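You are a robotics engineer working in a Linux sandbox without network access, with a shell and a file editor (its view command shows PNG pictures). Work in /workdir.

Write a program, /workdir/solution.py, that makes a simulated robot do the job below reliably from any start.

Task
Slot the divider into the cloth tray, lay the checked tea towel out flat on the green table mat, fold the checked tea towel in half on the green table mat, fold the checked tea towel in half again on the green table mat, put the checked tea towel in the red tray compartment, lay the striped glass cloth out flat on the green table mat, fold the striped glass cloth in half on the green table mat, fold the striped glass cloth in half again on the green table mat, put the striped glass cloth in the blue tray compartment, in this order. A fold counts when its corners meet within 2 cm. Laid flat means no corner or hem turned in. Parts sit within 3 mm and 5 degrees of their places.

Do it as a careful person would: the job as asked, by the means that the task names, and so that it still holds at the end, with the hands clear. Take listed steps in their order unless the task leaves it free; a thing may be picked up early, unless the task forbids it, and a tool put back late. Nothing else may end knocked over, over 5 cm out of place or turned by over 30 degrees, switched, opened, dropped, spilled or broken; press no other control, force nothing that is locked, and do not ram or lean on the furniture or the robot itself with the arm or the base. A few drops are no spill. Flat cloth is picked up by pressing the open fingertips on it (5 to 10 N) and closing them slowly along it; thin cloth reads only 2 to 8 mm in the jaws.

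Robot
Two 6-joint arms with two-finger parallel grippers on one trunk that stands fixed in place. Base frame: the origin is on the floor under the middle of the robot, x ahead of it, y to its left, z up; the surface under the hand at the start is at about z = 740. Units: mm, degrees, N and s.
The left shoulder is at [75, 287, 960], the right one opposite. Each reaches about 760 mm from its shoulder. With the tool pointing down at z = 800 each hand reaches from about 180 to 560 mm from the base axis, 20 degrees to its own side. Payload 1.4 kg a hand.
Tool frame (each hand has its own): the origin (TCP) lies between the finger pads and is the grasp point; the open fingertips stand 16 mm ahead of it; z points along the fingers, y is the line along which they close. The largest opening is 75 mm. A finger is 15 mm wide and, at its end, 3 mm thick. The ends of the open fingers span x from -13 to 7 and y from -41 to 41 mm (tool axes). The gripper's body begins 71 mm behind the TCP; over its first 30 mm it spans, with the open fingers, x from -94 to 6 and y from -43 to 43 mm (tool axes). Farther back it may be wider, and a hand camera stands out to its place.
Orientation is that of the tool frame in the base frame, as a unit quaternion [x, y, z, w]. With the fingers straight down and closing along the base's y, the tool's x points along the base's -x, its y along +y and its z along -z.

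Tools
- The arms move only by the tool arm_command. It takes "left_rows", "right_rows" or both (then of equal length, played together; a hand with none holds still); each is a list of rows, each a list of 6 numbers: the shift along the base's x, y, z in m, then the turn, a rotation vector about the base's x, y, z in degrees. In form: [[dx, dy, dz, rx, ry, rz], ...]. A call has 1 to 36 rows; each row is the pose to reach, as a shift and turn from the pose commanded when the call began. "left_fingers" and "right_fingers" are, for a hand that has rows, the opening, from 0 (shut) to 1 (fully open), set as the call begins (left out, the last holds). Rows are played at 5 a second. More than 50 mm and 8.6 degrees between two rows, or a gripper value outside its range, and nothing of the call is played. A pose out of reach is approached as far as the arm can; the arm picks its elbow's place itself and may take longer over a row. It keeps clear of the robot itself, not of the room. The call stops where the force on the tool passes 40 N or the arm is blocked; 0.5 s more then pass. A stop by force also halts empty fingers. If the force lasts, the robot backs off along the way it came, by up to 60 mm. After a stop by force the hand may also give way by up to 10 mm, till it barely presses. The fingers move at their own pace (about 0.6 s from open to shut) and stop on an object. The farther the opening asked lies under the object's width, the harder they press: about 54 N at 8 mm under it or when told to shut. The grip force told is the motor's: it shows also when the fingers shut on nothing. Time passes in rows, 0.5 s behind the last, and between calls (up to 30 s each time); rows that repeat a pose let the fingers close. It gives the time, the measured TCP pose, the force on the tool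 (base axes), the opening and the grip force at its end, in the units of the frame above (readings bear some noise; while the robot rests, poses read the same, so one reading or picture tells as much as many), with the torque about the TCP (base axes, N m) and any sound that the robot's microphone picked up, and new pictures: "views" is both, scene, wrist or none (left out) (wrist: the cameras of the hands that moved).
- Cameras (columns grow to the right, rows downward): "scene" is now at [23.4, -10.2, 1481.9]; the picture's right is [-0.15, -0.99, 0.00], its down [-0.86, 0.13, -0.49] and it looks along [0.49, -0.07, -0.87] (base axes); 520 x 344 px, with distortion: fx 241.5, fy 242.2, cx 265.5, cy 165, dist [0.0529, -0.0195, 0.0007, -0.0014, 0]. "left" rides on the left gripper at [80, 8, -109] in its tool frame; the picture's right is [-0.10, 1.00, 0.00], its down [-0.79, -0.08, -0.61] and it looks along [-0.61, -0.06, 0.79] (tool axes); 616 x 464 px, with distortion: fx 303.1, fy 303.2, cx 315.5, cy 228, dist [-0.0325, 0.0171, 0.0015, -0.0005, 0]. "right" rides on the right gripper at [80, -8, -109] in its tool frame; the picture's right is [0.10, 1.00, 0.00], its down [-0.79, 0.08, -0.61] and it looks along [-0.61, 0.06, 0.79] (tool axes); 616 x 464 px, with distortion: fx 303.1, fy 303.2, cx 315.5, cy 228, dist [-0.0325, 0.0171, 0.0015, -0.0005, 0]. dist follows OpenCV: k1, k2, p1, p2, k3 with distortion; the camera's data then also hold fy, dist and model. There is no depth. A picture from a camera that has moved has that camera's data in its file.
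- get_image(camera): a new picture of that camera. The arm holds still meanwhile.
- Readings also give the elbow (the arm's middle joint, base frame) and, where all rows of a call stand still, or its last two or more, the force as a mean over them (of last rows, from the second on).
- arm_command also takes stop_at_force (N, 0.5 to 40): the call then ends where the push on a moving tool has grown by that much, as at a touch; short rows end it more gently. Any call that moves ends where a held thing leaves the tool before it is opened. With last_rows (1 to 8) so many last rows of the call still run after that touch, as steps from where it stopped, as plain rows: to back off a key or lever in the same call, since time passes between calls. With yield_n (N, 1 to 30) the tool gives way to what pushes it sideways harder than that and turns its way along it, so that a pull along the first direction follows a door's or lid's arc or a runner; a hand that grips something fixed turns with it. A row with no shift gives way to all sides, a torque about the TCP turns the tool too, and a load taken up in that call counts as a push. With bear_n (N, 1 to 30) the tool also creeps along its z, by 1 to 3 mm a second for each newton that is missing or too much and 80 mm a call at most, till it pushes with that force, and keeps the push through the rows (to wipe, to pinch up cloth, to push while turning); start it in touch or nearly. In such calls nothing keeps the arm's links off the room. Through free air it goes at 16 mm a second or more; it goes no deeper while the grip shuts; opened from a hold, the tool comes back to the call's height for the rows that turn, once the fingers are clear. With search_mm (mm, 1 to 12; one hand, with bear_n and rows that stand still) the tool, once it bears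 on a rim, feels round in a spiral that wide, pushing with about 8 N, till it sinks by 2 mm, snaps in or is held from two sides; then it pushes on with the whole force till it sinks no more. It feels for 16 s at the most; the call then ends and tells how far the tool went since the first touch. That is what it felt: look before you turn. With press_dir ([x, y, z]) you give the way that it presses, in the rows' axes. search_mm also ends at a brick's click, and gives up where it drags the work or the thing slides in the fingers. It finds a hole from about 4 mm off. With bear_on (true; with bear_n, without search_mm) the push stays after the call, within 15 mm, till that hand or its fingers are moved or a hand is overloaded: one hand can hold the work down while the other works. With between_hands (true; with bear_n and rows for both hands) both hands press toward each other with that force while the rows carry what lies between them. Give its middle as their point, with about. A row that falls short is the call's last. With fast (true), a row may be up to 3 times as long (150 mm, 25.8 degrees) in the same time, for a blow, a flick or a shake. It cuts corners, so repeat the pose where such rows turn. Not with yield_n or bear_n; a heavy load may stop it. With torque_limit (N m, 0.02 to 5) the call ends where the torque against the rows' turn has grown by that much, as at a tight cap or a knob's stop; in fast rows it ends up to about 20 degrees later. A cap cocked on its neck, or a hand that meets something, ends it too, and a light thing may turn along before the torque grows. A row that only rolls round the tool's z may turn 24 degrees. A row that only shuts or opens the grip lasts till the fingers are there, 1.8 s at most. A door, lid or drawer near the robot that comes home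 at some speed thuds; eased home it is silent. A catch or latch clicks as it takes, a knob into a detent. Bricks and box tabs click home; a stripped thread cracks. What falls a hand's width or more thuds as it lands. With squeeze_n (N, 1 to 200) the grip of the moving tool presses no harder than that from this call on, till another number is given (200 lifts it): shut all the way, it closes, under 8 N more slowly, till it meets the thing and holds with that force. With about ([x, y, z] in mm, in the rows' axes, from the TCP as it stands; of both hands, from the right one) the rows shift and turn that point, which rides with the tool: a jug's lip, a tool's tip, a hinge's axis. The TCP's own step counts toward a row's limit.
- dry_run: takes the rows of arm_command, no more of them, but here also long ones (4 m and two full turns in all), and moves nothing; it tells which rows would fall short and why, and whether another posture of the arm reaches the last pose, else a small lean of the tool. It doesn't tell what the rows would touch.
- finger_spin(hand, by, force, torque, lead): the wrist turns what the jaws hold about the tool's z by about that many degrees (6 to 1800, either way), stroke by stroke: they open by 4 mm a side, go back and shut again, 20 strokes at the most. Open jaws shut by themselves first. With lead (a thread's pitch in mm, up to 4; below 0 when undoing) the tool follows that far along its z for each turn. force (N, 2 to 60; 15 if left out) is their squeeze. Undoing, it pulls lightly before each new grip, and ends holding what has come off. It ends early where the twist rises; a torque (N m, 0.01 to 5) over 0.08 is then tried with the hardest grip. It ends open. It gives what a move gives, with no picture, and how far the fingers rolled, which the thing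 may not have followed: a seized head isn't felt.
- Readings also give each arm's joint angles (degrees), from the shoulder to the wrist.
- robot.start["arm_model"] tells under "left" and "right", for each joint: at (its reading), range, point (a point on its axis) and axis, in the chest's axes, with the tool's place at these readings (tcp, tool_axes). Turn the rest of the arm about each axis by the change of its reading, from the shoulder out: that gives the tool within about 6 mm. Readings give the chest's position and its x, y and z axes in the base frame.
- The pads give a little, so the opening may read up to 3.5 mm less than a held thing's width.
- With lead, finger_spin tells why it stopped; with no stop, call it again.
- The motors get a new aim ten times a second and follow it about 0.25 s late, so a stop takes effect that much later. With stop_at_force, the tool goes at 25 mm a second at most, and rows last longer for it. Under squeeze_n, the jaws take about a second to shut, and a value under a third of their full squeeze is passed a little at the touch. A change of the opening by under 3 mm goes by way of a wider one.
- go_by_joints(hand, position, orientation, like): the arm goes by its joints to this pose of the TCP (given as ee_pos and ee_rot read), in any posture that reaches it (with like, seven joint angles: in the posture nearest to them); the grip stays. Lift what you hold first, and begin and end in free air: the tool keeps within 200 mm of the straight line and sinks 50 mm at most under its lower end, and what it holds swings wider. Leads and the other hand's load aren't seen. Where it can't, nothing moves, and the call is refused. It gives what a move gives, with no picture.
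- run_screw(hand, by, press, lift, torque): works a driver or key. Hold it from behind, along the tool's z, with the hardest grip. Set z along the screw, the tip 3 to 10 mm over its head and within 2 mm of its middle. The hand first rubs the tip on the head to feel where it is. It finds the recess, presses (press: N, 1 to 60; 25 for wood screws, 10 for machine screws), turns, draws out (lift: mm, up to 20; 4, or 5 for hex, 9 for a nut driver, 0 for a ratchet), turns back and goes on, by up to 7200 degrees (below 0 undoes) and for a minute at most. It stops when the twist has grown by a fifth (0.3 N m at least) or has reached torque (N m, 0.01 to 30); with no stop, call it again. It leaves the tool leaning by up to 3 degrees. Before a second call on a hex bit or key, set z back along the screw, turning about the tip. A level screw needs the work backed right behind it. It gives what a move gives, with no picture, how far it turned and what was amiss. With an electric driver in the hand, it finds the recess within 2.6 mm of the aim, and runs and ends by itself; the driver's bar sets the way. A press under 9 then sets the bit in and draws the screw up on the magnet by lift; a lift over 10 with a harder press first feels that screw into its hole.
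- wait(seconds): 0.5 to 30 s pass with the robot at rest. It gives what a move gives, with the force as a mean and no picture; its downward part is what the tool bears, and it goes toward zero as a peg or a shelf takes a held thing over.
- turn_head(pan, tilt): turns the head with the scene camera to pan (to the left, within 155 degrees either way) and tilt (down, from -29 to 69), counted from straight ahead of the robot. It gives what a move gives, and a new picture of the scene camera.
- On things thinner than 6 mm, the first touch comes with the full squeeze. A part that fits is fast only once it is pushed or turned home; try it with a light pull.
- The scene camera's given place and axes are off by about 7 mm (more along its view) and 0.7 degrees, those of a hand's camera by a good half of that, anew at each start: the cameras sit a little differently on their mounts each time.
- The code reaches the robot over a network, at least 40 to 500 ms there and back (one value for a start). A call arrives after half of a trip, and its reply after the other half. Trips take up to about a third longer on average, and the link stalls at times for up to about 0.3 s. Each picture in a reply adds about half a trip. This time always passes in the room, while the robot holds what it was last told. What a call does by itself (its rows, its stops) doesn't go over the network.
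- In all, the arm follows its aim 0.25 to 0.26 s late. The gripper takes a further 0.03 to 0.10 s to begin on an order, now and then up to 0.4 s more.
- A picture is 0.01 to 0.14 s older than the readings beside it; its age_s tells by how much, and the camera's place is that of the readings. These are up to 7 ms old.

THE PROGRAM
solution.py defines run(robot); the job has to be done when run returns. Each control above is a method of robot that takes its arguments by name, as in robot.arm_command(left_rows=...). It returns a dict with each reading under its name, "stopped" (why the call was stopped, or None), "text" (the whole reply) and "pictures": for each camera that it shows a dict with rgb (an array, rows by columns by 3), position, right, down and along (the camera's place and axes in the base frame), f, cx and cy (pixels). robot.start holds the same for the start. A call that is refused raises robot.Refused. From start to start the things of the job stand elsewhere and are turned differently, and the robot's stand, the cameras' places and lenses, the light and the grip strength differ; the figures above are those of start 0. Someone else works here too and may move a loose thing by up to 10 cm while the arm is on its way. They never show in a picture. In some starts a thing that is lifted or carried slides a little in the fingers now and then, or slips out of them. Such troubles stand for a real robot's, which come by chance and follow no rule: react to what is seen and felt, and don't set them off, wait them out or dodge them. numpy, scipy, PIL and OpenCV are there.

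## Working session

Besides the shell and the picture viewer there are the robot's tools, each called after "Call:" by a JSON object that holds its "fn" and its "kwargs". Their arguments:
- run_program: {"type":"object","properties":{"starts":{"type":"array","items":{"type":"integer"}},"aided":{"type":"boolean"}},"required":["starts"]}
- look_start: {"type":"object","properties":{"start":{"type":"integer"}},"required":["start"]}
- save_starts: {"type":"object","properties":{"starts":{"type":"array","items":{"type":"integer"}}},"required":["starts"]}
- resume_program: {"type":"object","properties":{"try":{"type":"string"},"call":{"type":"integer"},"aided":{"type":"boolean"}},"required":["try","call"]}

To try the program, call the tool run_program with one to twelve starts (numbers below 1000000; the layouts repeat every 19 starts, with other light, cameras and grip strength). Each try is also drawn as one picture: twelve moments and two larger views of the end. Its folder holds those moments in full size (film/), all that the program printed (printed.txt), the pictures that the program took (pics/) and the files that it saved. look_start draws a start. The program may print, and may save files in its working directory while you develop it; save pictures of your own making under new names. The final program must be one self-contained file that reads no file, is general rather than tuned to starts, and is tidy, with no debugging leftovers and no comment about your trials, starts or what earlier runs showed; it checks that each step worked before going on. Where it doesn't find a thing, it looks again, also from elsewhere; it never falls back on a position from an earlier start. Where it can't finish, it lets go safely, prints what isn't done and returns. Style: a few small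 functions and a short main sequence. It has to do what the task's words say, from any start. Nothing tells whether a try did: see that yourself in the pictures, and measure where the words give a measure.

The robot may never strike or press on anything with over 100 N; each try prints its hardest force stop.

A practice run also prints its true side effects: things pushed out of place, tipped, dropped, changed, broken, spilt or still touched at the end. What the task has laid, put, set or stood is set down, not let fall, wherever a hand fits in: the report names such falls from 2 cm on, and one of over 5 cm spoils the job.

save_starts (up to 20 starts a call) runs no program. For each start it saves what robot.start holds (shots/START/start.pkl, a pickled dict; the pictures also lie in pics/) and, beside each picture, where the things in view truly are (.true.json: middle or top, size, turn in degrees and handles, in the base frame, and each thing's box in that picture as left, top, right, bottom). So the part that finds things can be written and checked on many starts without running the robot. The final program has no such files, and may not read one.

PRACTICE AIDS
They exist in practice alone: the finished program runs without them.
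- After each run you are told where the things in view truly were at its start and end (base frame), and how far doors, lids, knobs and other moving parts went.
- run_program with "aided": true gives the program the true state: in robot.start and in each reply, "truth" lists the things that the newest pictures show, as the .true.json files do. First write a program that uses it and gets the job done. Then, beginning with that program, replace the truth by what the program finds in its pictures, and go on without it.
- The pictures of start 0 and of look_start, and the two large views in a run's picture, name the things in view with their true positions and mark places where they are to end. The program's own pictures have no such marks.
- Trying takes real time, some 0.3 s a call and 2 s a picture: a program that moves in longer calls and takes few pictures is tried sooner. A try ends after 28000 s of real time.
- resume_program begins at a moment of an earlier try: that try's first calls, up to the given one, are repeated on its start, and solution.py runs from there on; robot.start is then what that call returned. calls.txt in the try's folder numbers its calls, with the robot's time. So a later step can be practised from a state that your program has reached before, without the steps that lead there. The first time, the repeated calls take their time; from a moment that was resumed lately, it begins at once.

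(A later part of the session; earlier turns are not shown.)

View /workdir/runs/060_start165/film.png

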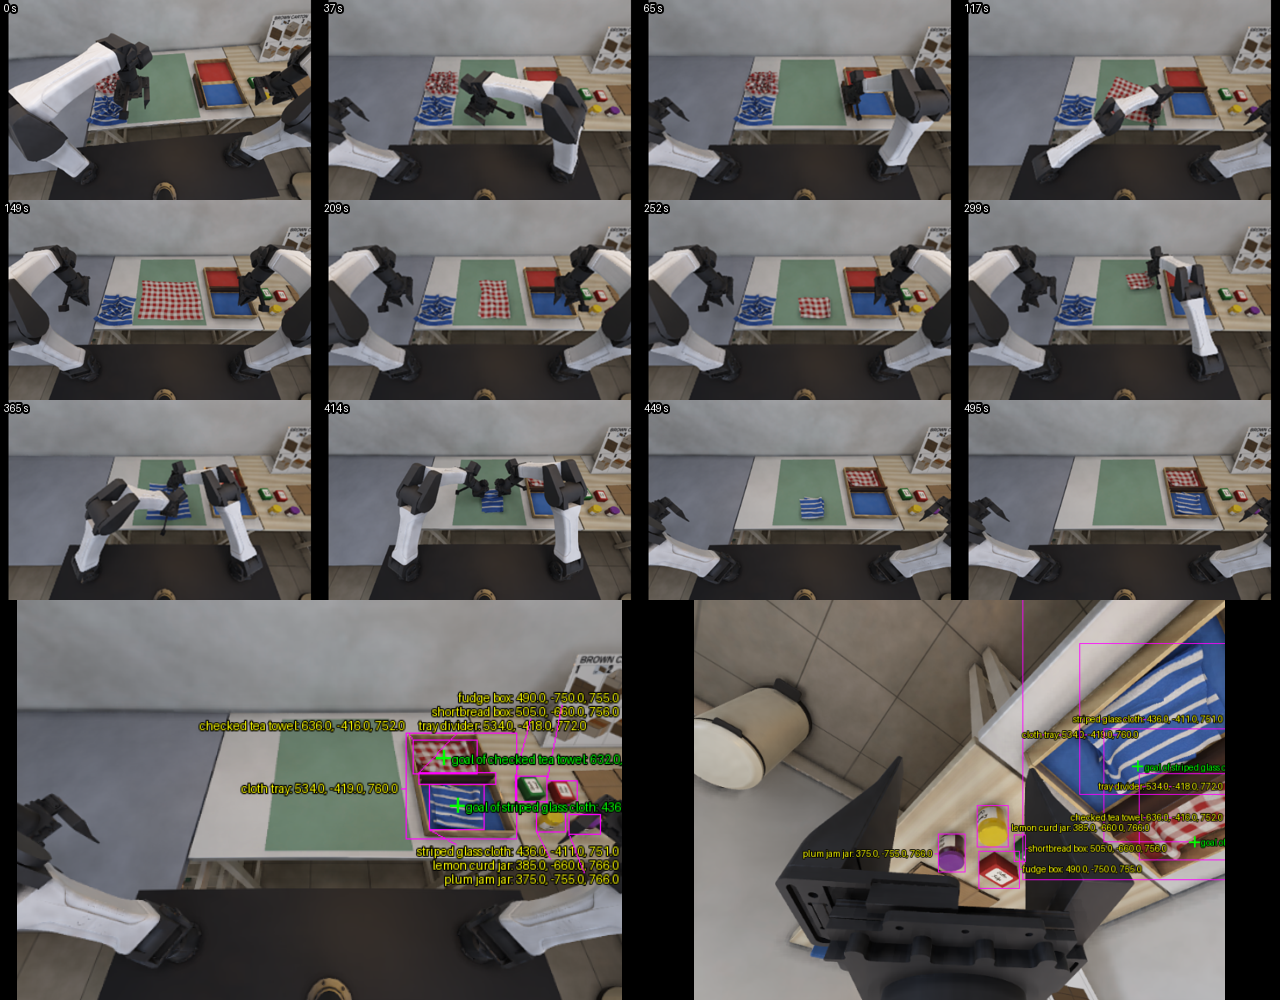

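```bash
cd /workdir; ls; wc -l dev/p*.py; cat dev/p1_core.py
```

```text
__pycache__
all_scene.png
dev
dev_bak1
dev_bak2
dev_bak3
dev_bak4
pics
runs
shots
solution.py
start0
tab.py
v.png
v1.png
v2.png
  533 dev/p1_core.py
  229 dev/p2_divider.py
   84 dev/p3_cloth.py
  230 dev/p4_fold.py
  104 dev/p5_job.py
 1180 total
import re

import cv2
import numpy as np
from scipy import ndimage as ndi
from scipy.optimize import least_squares
from scipy.spatial.transform import Rotation

# Lengths are mm and angles degrees. The frame is the base frame as the head camera sees the mat in it.
TABLE_Z, MAT_Z = 740.0, 741.0
MAT_SIZE = (560.0, 440.0)
TIP = np.array([7.0, 0.0, 16.0])                    # between the fingertips' points, in tool axes
TIP_EDGES = np.array([[7.2, -39, 16], [7.2, 39, 16]])  # what a hand camera sees as the open fingers' points
JOINT_STIFFNESS = np.array([80.0, 80, 80, 10, 10, 10])  # N m per radian
WHITE = 190.0                                       # the table's grey level in a balanced picture
UP = np.array([0.0, 0.0, 1.0])


class Trouble(Exception):
    """A step that could not be done."""


class Mishap(Exception):
    """A move or grasp that went wrong, after which the step may be tried again."""


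# ---------------------------------------------------------------- geometry

def turn(vector):
    """Rotation matrix of a rotation vector in degrees."""
    return cv2.Rodrigues(np.radians(np.asarray(vector, float)))[0]


def turn_vector(matrix):
    return Rotation.from_matrix(matrix).as_rotvec(degrees=True)


def unit(vector):
    return np.asarray(vector, float) / (np.linalg.norm(vector) + 1e-9)


def heading(vector):
    return float(np.degrees(np.arctan2(vector[1], vector[0])))


def towards(angle):
    return np.array([np.cos(np.radians(angle)), np.sin(np.radians(angle))])


def left_of(vector):
    return np.array([-vector[1], vector[0]])


def wrap(angle, period=360.0):
    return (angle + period / 2) % period - period / 2


def at(xy, z):
    return np.array([xy[0], xy[1], z], float)


def facing(yaw, lean=0.0):
    """Fingers down and closing across `yaw`, their tips swung towards `yaw` by `lean`."""
    return turn([0, 0, yaw]) @ turn([0, -lean, 0]) @ np.diag([-1.0, 1.0, -1.0])


def between(a, b, share):
    return a[0] + (b[0] - a[0]) * share, turn(turn_vector(b[1] @ a[1].T) * share) @ a[1]


def steps_between(a, b, shift, angle):
    return 1 + int(max(np.linalg.norm(b[0] - a[0]) / shift, np.linalg.norm(turn_vector(b[1] @ a[1].T)) / angle))


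def rectangle(centre, yaw, size):
    """Corners, anticlockwise from the far right one."""
    along, across = towards(yaw) * size[0] / 2, towards(yaw + 90) * size[1] / 2
    return np.array([centre[:2] + a * along + b * across for a, b in ((1, -1), (1, 1), (-1, 1), (-1, -1))])


def within(corners, places, margin=0.0):
    """Which places lie within an anticlockwise polygon."""
    return np.all([(places - a) @ left_of(unit(b - a)) > margin for a, b in zip(corners, np.roll(corners, -1, 0))], 0)


# ---------------------------------------------------------------- pictures

class View:
    """A picture with its camera; `white` is the colour that this camera gives the table."""

    def __init__(self, picture, white=WHITE):
        self.rgb = np.clip(np.asarray(picture["rgb"]) * (WHITE / white), 0, 255).astype(np.uint8)
        self.place = np.array(picture["position"], float)
        self.axes = Rotation.from_matrix(np.array([picture[k] for k in ("right", "down", "along")]).T).as_matrix()
        self.lens = np.array([[picture["f"], 0, picture["cx"]],
                              [0, picture.get("fy", picture["f"]), picture["cy"]], [0, 0, 1.0]])
        self.dist = np.array(picture.get("dist", np.zeros(5)), float)

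    def rays(self, pixels):
        pixels = np.asarray(pixels, float).reshape(-1, 1, 2)
        flat = (cv2.undistortPoints(pixels, self.lens, self.dist) if len(pixels) else pixels).reshape(-1, 2)
        return np.c_[flat, np.ones(len(flat))]

    def ground(self, pixels, z):
        """Where the pixels' rays meet the level z."""
        rays = self.rays(pixels) @ self.axes.T
        return (self.place + rays * ((z - self.place[2]) / np.minimum(rays[:, 2:], -1e-3)))[:, :2]

    def pixels(self, points):
        local = (np.asarray(points, float).reshape(-1, 3) - self.place) @ self.axes
        x, y = np.clip(local[:, :2] / np.maximum(local[:, 2:], 1.0), -1.6, 1.6).T
        k1, k2, p1, p2, k3 = self.dist
        r2 = x * x + y * y
        radial = 1 + r2 * (k1 + r2 * (k2 + r2 * k3))
        bent = np.c_[x * radial + 2 * p1 * x * y + p2 * (r2 + 2 * x * x), y * radial + p1 * (r2 + 2 * y * y) + 2 * p2 * x * y]
        return bent * np.diag(self.lens)[:2] + self.lens[:2, 2]


class Plan:
    """A picture redrawn as a map of the table."""

    def __init__(self, view, z=MAT_Z + 2, step=2.0, box=(230, 890, -300, 520)):
        self.origin, self.step = np.array([box[0], box[2]], float), step
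        self.places = np.stack(np.meshgrid(np.arange(*box[:2], step), np.arange(*box[2:], step), indexing="ij"), -1)
        pixels = view.pixels(np.c_[self.places.reshape(-1, 2), np.full(self.places[..., 0].size, z)])
        self.pixels = pixels.reshape(self.places.shape).astype(np.float32)
        self.seen = ((self.pixels > 1) & (self.pixels < np.array(view.rgb.shape[1::-1]) - 2)).all(2)
        self.rgb = self.redraw(view.rgb)

    def redraw(self, image):
        return cv2.remap(image, self.pixels, None, cv2.INTER_CUBIC)

    def border(self, mask):
        contours, _ = cv2.findContours(mask.astype(np.uint8), cv2.RETR_EXTERNAL, cv2.CHAIN_APPROX_NONE)
        return self.origin + self.step * max(contours, key=cv2.contourArea)[:, 0, ::-1]


def remounted(place, axes, shift):
    """A camera pose moved by six numbers in its own axes."""
    return place + axes @ shift[:3], axes @ turn(shift[3:6])


def blobs(mask, least):
    labels, count = ndi.label(mask)
    return np.isin(labels, 1 + np.flatnonzero(np.bincount(labels.ravel(), minlength=count + 1)[1:] >= least))


def is_green(rgb):
    r, g, b = cv2.GaussianBlur(rgb.astype(np.float32), (0, 0), 0.7).transpose(2, 0, 1)
    return (g - (r + b) / 2 > 0.11 * ((r + g + b) / 3 + 15)) & (g > 1.04 * r) & (g > 1.04 * b)


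def dyed(rgb, colour, depth=1.35):
    r, g, b = cv2.GaussianBlur(rgb.astype(np.float32), (0, 0), 0.7).transpose(2, 0, 1) + 8
    return (r > depth * g) & (g < 1.35 * b) if colour == "red" else (b > 1.25 * r) & (b > 1.1 * g)


def outline(rgb, mask, reach=4.0):
    """The mask's border to a fraction of a pixel, its outward normals, and the colours inside and outside."""
    gy, gx = np.gradient(cv2.GaussianBlur(mask.astype(np.float32), (0, 0), 2.0))
    v, u = np.nonzero(mask & ~ndi.binary_erosion(mask, border_value=1))
    normals = -np.c_[gx[v, u], gy[v, u]]
    normals /= np.linalg.norm(normals, axis=1, keepdims=True) + 1e-9
    steps = np.arange(-reach + 0.5, reach + 0.6, 0.5)
    line = np.c_[u, v][:, None] + normals[:, None] * steps[:, None]
    colours = np.stack([ndi.map_coordinates(rgb[..., c].astype(np.float32), [line[..., 1], line[..., 0]], order=1)
                        for c in range(3)], -1)
    inner, outer = colours[:, :3].mean(1), colours[:, -3:].mean(1)
    change = inner - outer
    share = ((colours - outer[:, None]) * change[:, None]).sum(2) / ((change ** 2).sum(1, keepdims=True) + 1e-6)
    points = np.c_[u, v] + normals * (steps[0] - 0.25 + 0.5 * np.clip(share, 0, 1).sum(1))[:, None]
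    keep = (line.min((1, 2)) > 1) & (line.max(1) < np.array(mask.shape[::-1]) - 2).all(1)
    return points[keep], normals[keep], inner[keep], outer[keep]


def straight_run(points, tolerance):
    """Which of the points lie on their best line."""
    pairs = np.random.default_rng(0).integers(len(points), size=(120, 2))
    steps = points[pairs[:, 1]] - points[pairs[:, 0]]
    lengths = np.linalg.norm(steps, axis=1, keepdims=True)
    normals = steps[:, ::-1] * [-1, 1] / (lengths + 1e-12)
    near = (np.abs(((points - points[pairs[:, :1]]) * normals[:, None]).sum(2)) < tolerance) & (lengths > 0)
    return near[near.sum(1).argmax()]


def side_lines(view, points, normals, z, yaw, least=40):
    """Sorts border pixels to the sides of a level rectangle; gives (side, ray) for two points of each side."""
    if len(points) < least:
        return []
    ground = view.ground(points, z)
    outward = (view.ground(points + normals[:, ::-1] * [1, -1], z) - ground)[:, ::-1] * [1, -1]
    outward *= np.sign((outward * (view.ground(points + normals, z) - ground)).sum(1, keepdims=True))
    sides = np.round((np.degrees(np.arctan2(outward[:, 1], outward[:, 0])) - yaw) / 90).astype(int) % 4
    found = []
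    for side in range(4):
        flat = view.rays(points)[sides == side, :2]
        if len(flat) >= least and len(flat := flat[straight_run(flat, 0.8 / view.lens[0, 0])]) >= least:
            _, spread, axes = np.linalg.svd(flat - flat.mean(0), full_matrices=False)
            found += [(side, np.r_[flat.mean(0) + end * axes[0] * spread[0] / len(flat) ** 0.5, 1]) for end in (-1, 1)]
    return found


def line_errors(place, axes, lines, corners, z):
    """How far, in about pixels, the sighted sides lie from those of a level rectangle."""
    if not lines:
        return np.zeros(0)
    sides, rays = np.array([side for side, _ in lines]), np.array([ray for _, ray in lines])
    corners = np.c_[corners, np.full(4, z)] - place
    planes = np.cross(corners[sides], corners[(sides + 1) % 4]) @ axes
    return 300 * (planes * rays).sum(1) / np.hypot(planes[:, 0], planes[:, 1])


def mat_border(view):
    """Where the mat meets the bare table: pixels, outward normals and the table's colours."""
    points, normals, inner, outer = outline(view.rgb, blobs(ndi.binary_opening(is_green(view.rgb), iterations=2), 600))
    table = (outer.min(1) > 0.9 * inner[:, 1]) & (np.ptp(outer, axis=1) < 0.33 * outer.max(1))
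    return points[table], normals[table], outer[table]


def mat_lines(view, yaw):
    return side_lines(view, *mat_border(view)[:2], MAT_Z, yaw)


def table_colour(pictures):
    """The colour that a camera gives the table: roughly that of its bright pixels, then that beside the mat."""
    colours = np.vstack([np.asarray(picture["rgb"], float)[::4, ::4].reshape(-1, 3) for picture in pictures])
    low, high = np.percentile(colours.min(1), [85, 97])
    rough = np.median(colours[(colours.min(1) >= low) & (colours.min(1) <= high)], axis=0)
    beside = np.vstack([mat_border(View(picture, rough))[2] for picture in pictures])
    return rough / WHITE * np.percentile(beside, 60, axis=0) if len(beside) > 50 else rough


def finger_points(rgb, guesses):
    """The points of the two dark fingers near the guessed pixels."""
    found = []
    for u, v in guesses.astype(int):
        patch = cv2.resize(rgb[v - 35:v + 35, u - 35:u + 35, 1].astype(np.float32), None, fx=4, fy=4,
                           interpolation=cv2.INTER_CUBIC)
        labels, _ = ndi.label(patch < (np.percentile(patch, 4) + np.median(patch)) / 2)
        if not labels[-1].any():
            return None
        rows, columns = np.nonzero(labels == np.bincount(labels[-1][labels[-1] > 0]).argmax())
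        point = rows < rows.min() + 12
        found.append([u - 35.4 + columns[point].mean() / 4, v - 37.4 + rows[point].mean() / 4])
    return np.array(found)


# ---------------------------------------------------------------- arms

class Arm:
    """Kinematics of one arm, and the gap between its readings and where it truly is."""

    JOINTS = [0, 1, 3, 4, 5, 6]
    # Joint offsets, sag of joints 2 to 4, shift of the foot, shift and turn of the camera: expected value and spread.
    USUAL = np.array([0, 0, 0, 0, 0, 0, 0.04, 0.08, 0.25, 0, 0, 0, 0, 0, 0, 0, 0, 0])
    SPREAD = np.array([1, 1, 1, 3, 2.5, 3.5, 0.02, 0.04, 0.15, 14, 12, 4, 4, 4, 8, 0.4, 0.4, 0.4])

    def __init__(self, side, start):
        model, chest = start["arm_model"][side], np.array(start["chest position"])
        self.side, self.sign = side, 1 if side == "left" else -1
        self.zero, self.limits = np.array(model["at"])[self.JOINTS], np.array(model["range"])[self.JOINTS]
        self.axes = np.array([unit(model["axis"][j]) for j in self.JOINTS])
        self.points, self.tcp = np.array(model["point"])[self.JOINTS] + chest, model["tcp"] + chest
        self.tool = Rotation.from_matrix(np.array(model["tool_axes"]).T).as_matrix()
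        self.errors = self.USUAL.copy()
        self.read(start)
        self.told = self.reading       # the commanded pose, in the readings' terms
        self.aim = self.pose           # the true pose that it stands for
        self.push, self.adrift = 0.0, False
        camera = View(start["pictures"][side])
        self.mount = self.reading[1].T @ (camera.place - self.reading[0]), self.reading[1].T @ camera.axes

    def read(self, reply):
        self.reading = (np.array(reply[self.side + "_ee_pos"], float),
                        Rotation.from_quat(reply[self.side + "_ee_rot"]).as_matrix())
        self.joints = np.array(reply[self.side + "_joint angles"], float)[self.JOINTS]
        self.force, self.width = np.array(reply[self.side + "_contact_force"]), reply[self.side + "_width"]

    def chain(self, joints):
        """Tool place and axes, and each joint's point and axis."""
        axes, shift, points, pins = np.eye(3), np.zeros(3), [], []
        for point, axis, angle in zip(self.points, self.axes, joints - self.zero):
            points.append(axes @ point + shift)
            pins.append(axes @ axis)
            step = turn(axis * angle)
            shift, axes = shift + axes @ (point - step @ point), axes @ step
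        return axes @ self.tcp + shift, axes @ self.tool, np.array(points), np.array(pins)

    def bearing(self, place):
        return heading(place[:2] - self.points[0, :2])

    def solve(self, place, axes):
        """Joint angles for a pose, and whether they reach it with room to spare."""
        joints = np.array([self.bearing(place) * self.axes[0, 2], 30, 80, 50, 90, 0])
        joints[5] = wrap(heading(axes[:, 1]) - 90 - self.bearing(place)) * np.sign(self.chain(joints)[3][5, 2])
        for _ in range(25):
            here, tool, points, pins = self.chain(joints)
            miss = np.r_[place - here, 200 * cv2.Rodrigues(axes @ tool.T)[0].ravel()]
            if np.linalg.norm(miss) < 0.2:
                return joints, joints[2] > 22
            slopes = np.vstack([np.cross(pins, here - points).T, 200 * pins.T])
            step = np.degrees(np.linalg.solve(slopes.T @ slopes + 25 * np.eye(6), slopes.T @ miss))
            joints = np.clip(joints + step * min(1, 25 / np.abs(step).max()), self.limits[:, 0] + 3, self.limits[:, 1] - 3)
        return joints, False

    def gap(self, joints, errors=None):
        """The turn and shift that take read places to true ones in this posture."""
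        errors = self.errors if errors is None else errors
        place, axes, points, pins = self.chain(joints)
        weights = [(1.5, (points[1] + points[2]) / 2), (1.0, (points[2] + points[3]) / 2),
                   (0.5, points[4]), (0.4, points[5]), (0.6, points[5] + 40 * axes[:, 2])]
        bent = joints + errors[:6]
        for j in (1, 2, 3):
            moment = sum(mass * (centre - points[j]) for mass, centre in weights[j - 1:])
            bent[j] += errors[5 + j] * 0.00981 * (pins[j, 1] * moment[0] - pins[j, 0] * moment[1])
        true_place, true_axes, _, _ = self.chain(bent)
        rotation = true_axes @ axes.T
        return rotation, true_place + errors[9:12] - rotation @ place

    @property
    def pose(self):
        """Where the tool truly is."""
        rotation, shift = self.gap(self.joints)
        return rotation @ self.reading[0] + shift, rotation @ self.reading[1]

    def command(self, place, axes, push=0.0):
        """The pose to tell for a true pose; `push` (N) preloads the soft joints straight down."""
        told = place, axes
        for _ in range(2):
            joints, reached = self.solve(*told)
            rotation, shift = self.gap(joints)
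            told = rotation.T @ (place - shift), rotation.T @ axes
        if push:
            here, tool, points, pins = self.chain(joints)
            torques = np.cross(pins, here - points) @ (-push * UP) / 1000
            there, sprung, _, _ = self.chain(joints + np.degrees(torques / JOINT_STIFFNESS))
            told = told[0] + there - here, sprung @ tool.T @ told[1]
        return told

    def reaches(self, place, axes):
        return self.solve(*self.command(place, axes))[1]

    def leaned(self, place, axes):
        """The axes, with the fingers swung away from the shoulder as far as the place needs."""
        pivot = np.r_[towards(self.bearing(place) - 90), 0]
        return next((tried for lean in range(0, 72, 4) if self.reaches(place, tried := turn(lean * pivot) @ axes)), axes)

    def camera(self, view, joints, errors=None):
        rotation, shift = self.gap(joints, errors)
        errors = self.errors if errors is None else errors
        return remounted(rotation @ view.place + shift, rotation @ view.axes, errors[12:])

    def calibrate(self, sightings, mat):
        """Fits the errors to (view, joints, mat lines) sightings and to the fingers in them; gives the misfit."""
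        view = sightings[0][0]
        local = (TIP_EDGES - self.mount[0]) @ self.mount[1]
        steady = np.percentile([s[0].rgb for s in sightings], 75, axis=0)
        seen = finger_points(steady, view.pixels(view.place + local @ view.axes.T))
        if seen is None:
            return np.inf

        def misfit(scaled):
            errors = self.USUAL + scaled * self.SPREAD
            tips = (local - errors[12:15]) @ turn(errors[15:])
            return np.concatenate([line_errors(*self.camera(v, q, errors), lines, mat, MAT_Z) for v, q, lines in sightings]
                                  + [600 * (tips / tips[:, 2:] - view.rays(seen))[:, :2].ravel(), scaled])

        fit = least_squares(misfit, least_squares(misfit, np.zeros(18), max_nfev=8).x, loss="soft_l1", f_scale=2, max_nfev=12)
        self.errors = self.USUAL + fit.x * self.SPREAD
        return np.median(np.abs(fit.fun[:-22]))


class Rig:
    """The robot with its calibration: takes and gives true poses."""

    def __init__(self, robot):
        self.robot = robot
        self.left, self.right = self.arms = Arm("left", robot.start), Arm("right", robot.start)
        self.head_shift, self.whites = np.zeros(6), {}
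        self.mat = None

    def take(self, reply):
        for arm in self.arms:
            arm.read(reply)
        return reply

    def look(self, arm=None):
        """A new picture from a hand, or from the head."""
        name = arm.side if arm else "scene"
        view = View(self.robot.get_image(camera=name)["pictures"][name], self.whites[name])
        view.place, view.axes = arm.camera(view, arm.joints) if arm else remounted(view.place, view.axes, self.head_shift)
        DBG.view(self, name, view)  #DBG
        return view

    def rows(self, paths, speed):
        """Commanded poses, five a second, along straight legs that all the given hands finish together."""
        rows, ends = {arm: [arm.told] for arm in paths}, {}
        legs = {arm: [(*arm.aim, arm.push)] + [(*pose, 0.0)[:3] for pose in path] for arm, path in paths.items()}
        for k in range(1, max(map(len, legs.values()))):
            spans = {arm: (leg[k - 1], leg[k]) for arm, leg in legs.items() if k < len(leg)}
            pieces = max(steps_between(a, b, 90, 32) for a, b in spans.values())
            for share in np.arange(1, pieces + 1) / pieces:
                goals = {arm: rows[arm][-1] for arm in paths}
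                for arm, (a, b) in spans.items():
                    place, axes = between(a, b, share)
                    ends[arm] = place, arm.leaned(place, axes), a[2] + (b[2] - a[2]) * share
                    goals[arm] = arm.command(*ends[arm])
                count = max(steps_between(rows[arm][-1], goals[arm], min(speed / 5, 48), 8) for arm in paths)
                for arm in paths:
                    rows[arm] += [between(rows[arm][-1], goals[arm], s / count) for s in range(1, count + 1)]
        return rows, ends

    def play(self, paths, speed=200.0, hold=0, fingers=None, **options):
        """Plays {arm: [(place, axes[, push]), ...]} together. Gives None, or why the robot stopped."""
        rows, ends = self.rows(paths, speed)
        rows = {arm: poses[1:] + poses[-1:] * hold for arm, poses in rows.items()}
        for first in range(0, max(map(len, rows.values())), 36):
            call = {arm.side + "_fingers": float(np.clip(mm / 75, 0, 1)) for arm, mm in (fingers or {}).items()}
            for arm, poses in rows.items():
                call[arm.side + "_rows"] = [np.r_[(p - arm.told[0]) / 1000, turn_vector(a @ arm.told[1].T)].tolist()
                                            for p, a in poses[first:first + 36]]
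            reply = self.take(self.robot.arm_command(**call, **options))
            short = max(map(float, re.findall(r"short by ([\d.]+) mm", reply["text"])), default=0.0)
            stop = reply["stopped"] or ("out of reach" if short > 8 else None)
            for arm, poses in rows.items():
                arm.told = poses[first:first + 36][-1]
                if stop:
                    arm.told, arm.aim, arm.push = arm.reading, arm.pose, 0.0
                elif arm in ends:
                    arm.aim, arm.push = ends[arm][:2], ends[arm][2]
                arm.adrift |= bool(stop) or "short by" in reply["text"]
            DBG.moved(self, paths, reply)  #DBG
            if stop:
                return stop
        return None

    def move(self, paths, **options):
        if stop := self.play(paths, **options):
            raise Mishap(stop)

    def grip(self, fingers, squeeze=200, rows=1):
        """Sets {arm: opening} with the hands standing still."""
        self.play({arm: [] for arm in fingers}, hold=rows, fingers=fingers, squeeze_n=squeeze)

    def jump(self, arm, place, axes):
        """Goes through free air by the joints, which also renews the commanded pose."""
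        axes = arm.leaned(place, axes)
        told = arm.command(place, axes)
        try:
            reply = self.take(self.robot.go_by_joints(hand=arm.side, position=told[0].tolist(),
                                                      orientation=Rotation.from_matrix(told[1]).as_quat().tolist()))
        except self.robot.Refused:
            return self.play({arm: [(place, axes)]})
        arm.told, arm.aim = (arm.reading, arm.pose) if reply["stopped"] else (told, (place, axes))
        arm.push, arm.adrift = 0.0, bool(reply["stopped"])
        DBG.moved(self, [arm], reply)  #DBG
        return reply["stopped"]

    def park(self, arms=None, wide=False):
        """Takes the hands up and aside, out of the head's view of the mat (wide: of the whole table)."""
        paths = {}
        for arm in arms or self.arms:
            bearing = arm.sign * (55 if wide else 12)
            place = at(arm.points[0, :2] + 270 * towards(bearing), 960)
            rise = arm.aim[0] + UP * max(0.0, 850 - arm.aim[0][2])
            paths[arm] = [(rise, arm.aim[1]), (place, facing(bearing))]
        self.play(paths, speed=240, hold=1)
        for arm in paths:
            if arm.adrift:
                self.jump(arm, *paths[arm][-1])


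def find_mat(rig):
    """Finds the mat, and corrects the head camera's pose by it."""
    for pan, tilt in ((0, 58), (-8, 54), (8, 62)):
        picture = rig.take(rig.robot.turn_head(pan=pan, tilt=tilt))["pictures"]["scene"]
        rig.whites["scene"] = table_colour([picture])
        view = View(picture, rig.whites["scene"])
        rows, columns = np.nonzero(blobs(ndi.binary_opening(is_green(view.rgb), iterations=2), 3000))
        if len(rows) == 0:
            continue
        centre, _, angle = cv2.minAreaRect(view.ground(np.c_[columns, rows], MAT_Z).astype(np.float32))
        lines = mat_lines(view, wrap(angle, 90))
        if len(lines) < 8:
            continue

        def misfit(x):
            seen = line_errors(*remounted(view.place, view.axes, x[3:]), lines, rectangle(x, x[2], MAT_SIZE), MAT_Z)
            return np.r_[seen / 0.3, x[3:] / [7, 7, 14, 0.7, 0.7, 0.7]]

        fit = least_squares(misfit, np.r_[centre, wrap(angle, 90), np.zeros(6)])
        DBG.say("mat", fit.x, fit.fun[:8])  #DBG
        if np.abs(fit.fun).max() < 6:
            rig.mat_centre, rig.mat_yaw, rig.head_shift = fit.x[:2], fit.x[2], fit.x[3:]
            rig.mat = rectangle(rig.mat_centre, rig.mat_yaw, MAT_SIZE)
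            return
    raise Trouble("the green mat is not to be seen")


def calibrate(rig, arm):
    """Looks at the mat's edges from several poses to learn where the hand truly is."""
    poses = [(-320, 90, 930, -15, 0), (-290, -10, 900, -60, 0), (-250, 170, 860, -45, 0), (-240, -60, 840, 10, 0),
             (-130, 130, 870, -95, 0), (-40, 160, 850, -20, 22), (-70, 20, 880, -55, 30), (-250, 120, 1040, -30, 20)]
    pictures, postures = [], []
    for attempt in range(2):
        for ahead, aside, z, yaw, lean in poses:
            place = rig.mat_centre + ahead * towards(rig.mat_yaw) + arm.sign * aside * towards(rig.mat_yaw + 90)
            rig.jump(arm, at(place, z + 25 * attempt), facing(rig.mat_yaw + arm.sign * yaw, lean))
            rig.take(rig.robot.wait(seconds=0.5))
            pictures.append(rig.robot.get_image(camera=arm.side)["pictures"][arm.side])
            postures.append(arm.joints)
        rig.whites[arm.side] = table_colour(pictures)
        views = [View(picture, rig.whites[arm.side]) for picture in pictures]
        sightings = [(view, joints, mat_lines(view, rig.mat_yaw)) for view, joints in zip(views, postures)]
        misfit = arm.calibrate(sightings, rig.mat)
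        arm.aim = arm.pose
        DBG.say("cal", arm.side, misfit, arm.errors, [len(s[2]) // 2 for s in sightings])  #DBG
        if misfit < 2.5 and sum(len(s[2]) for s in sightings) >= 24:
            return
    raise Trouble(f"the {arm.side} hand cannot tell its place from the mat")


def search(rig, finder, name, arm):
    """What the finder makes of the head's picture, or else of the hand's from several places."""
    for place in (None, None, (250, 250, 1030), (330, 100, 1030), (250, 400, 1030)):
        if place:
            rig.play({arm: [(np.array(place) * [1.0, arm.sign, 1.0], facing(0, -8))]}, hold=2)
        found = finder(rig.look(arm if place else None))
        if found is not None:
            return found
        if not place:
            rig.park(wide=True)
    raise Trouble(f"the {name} is not to be seen")
```

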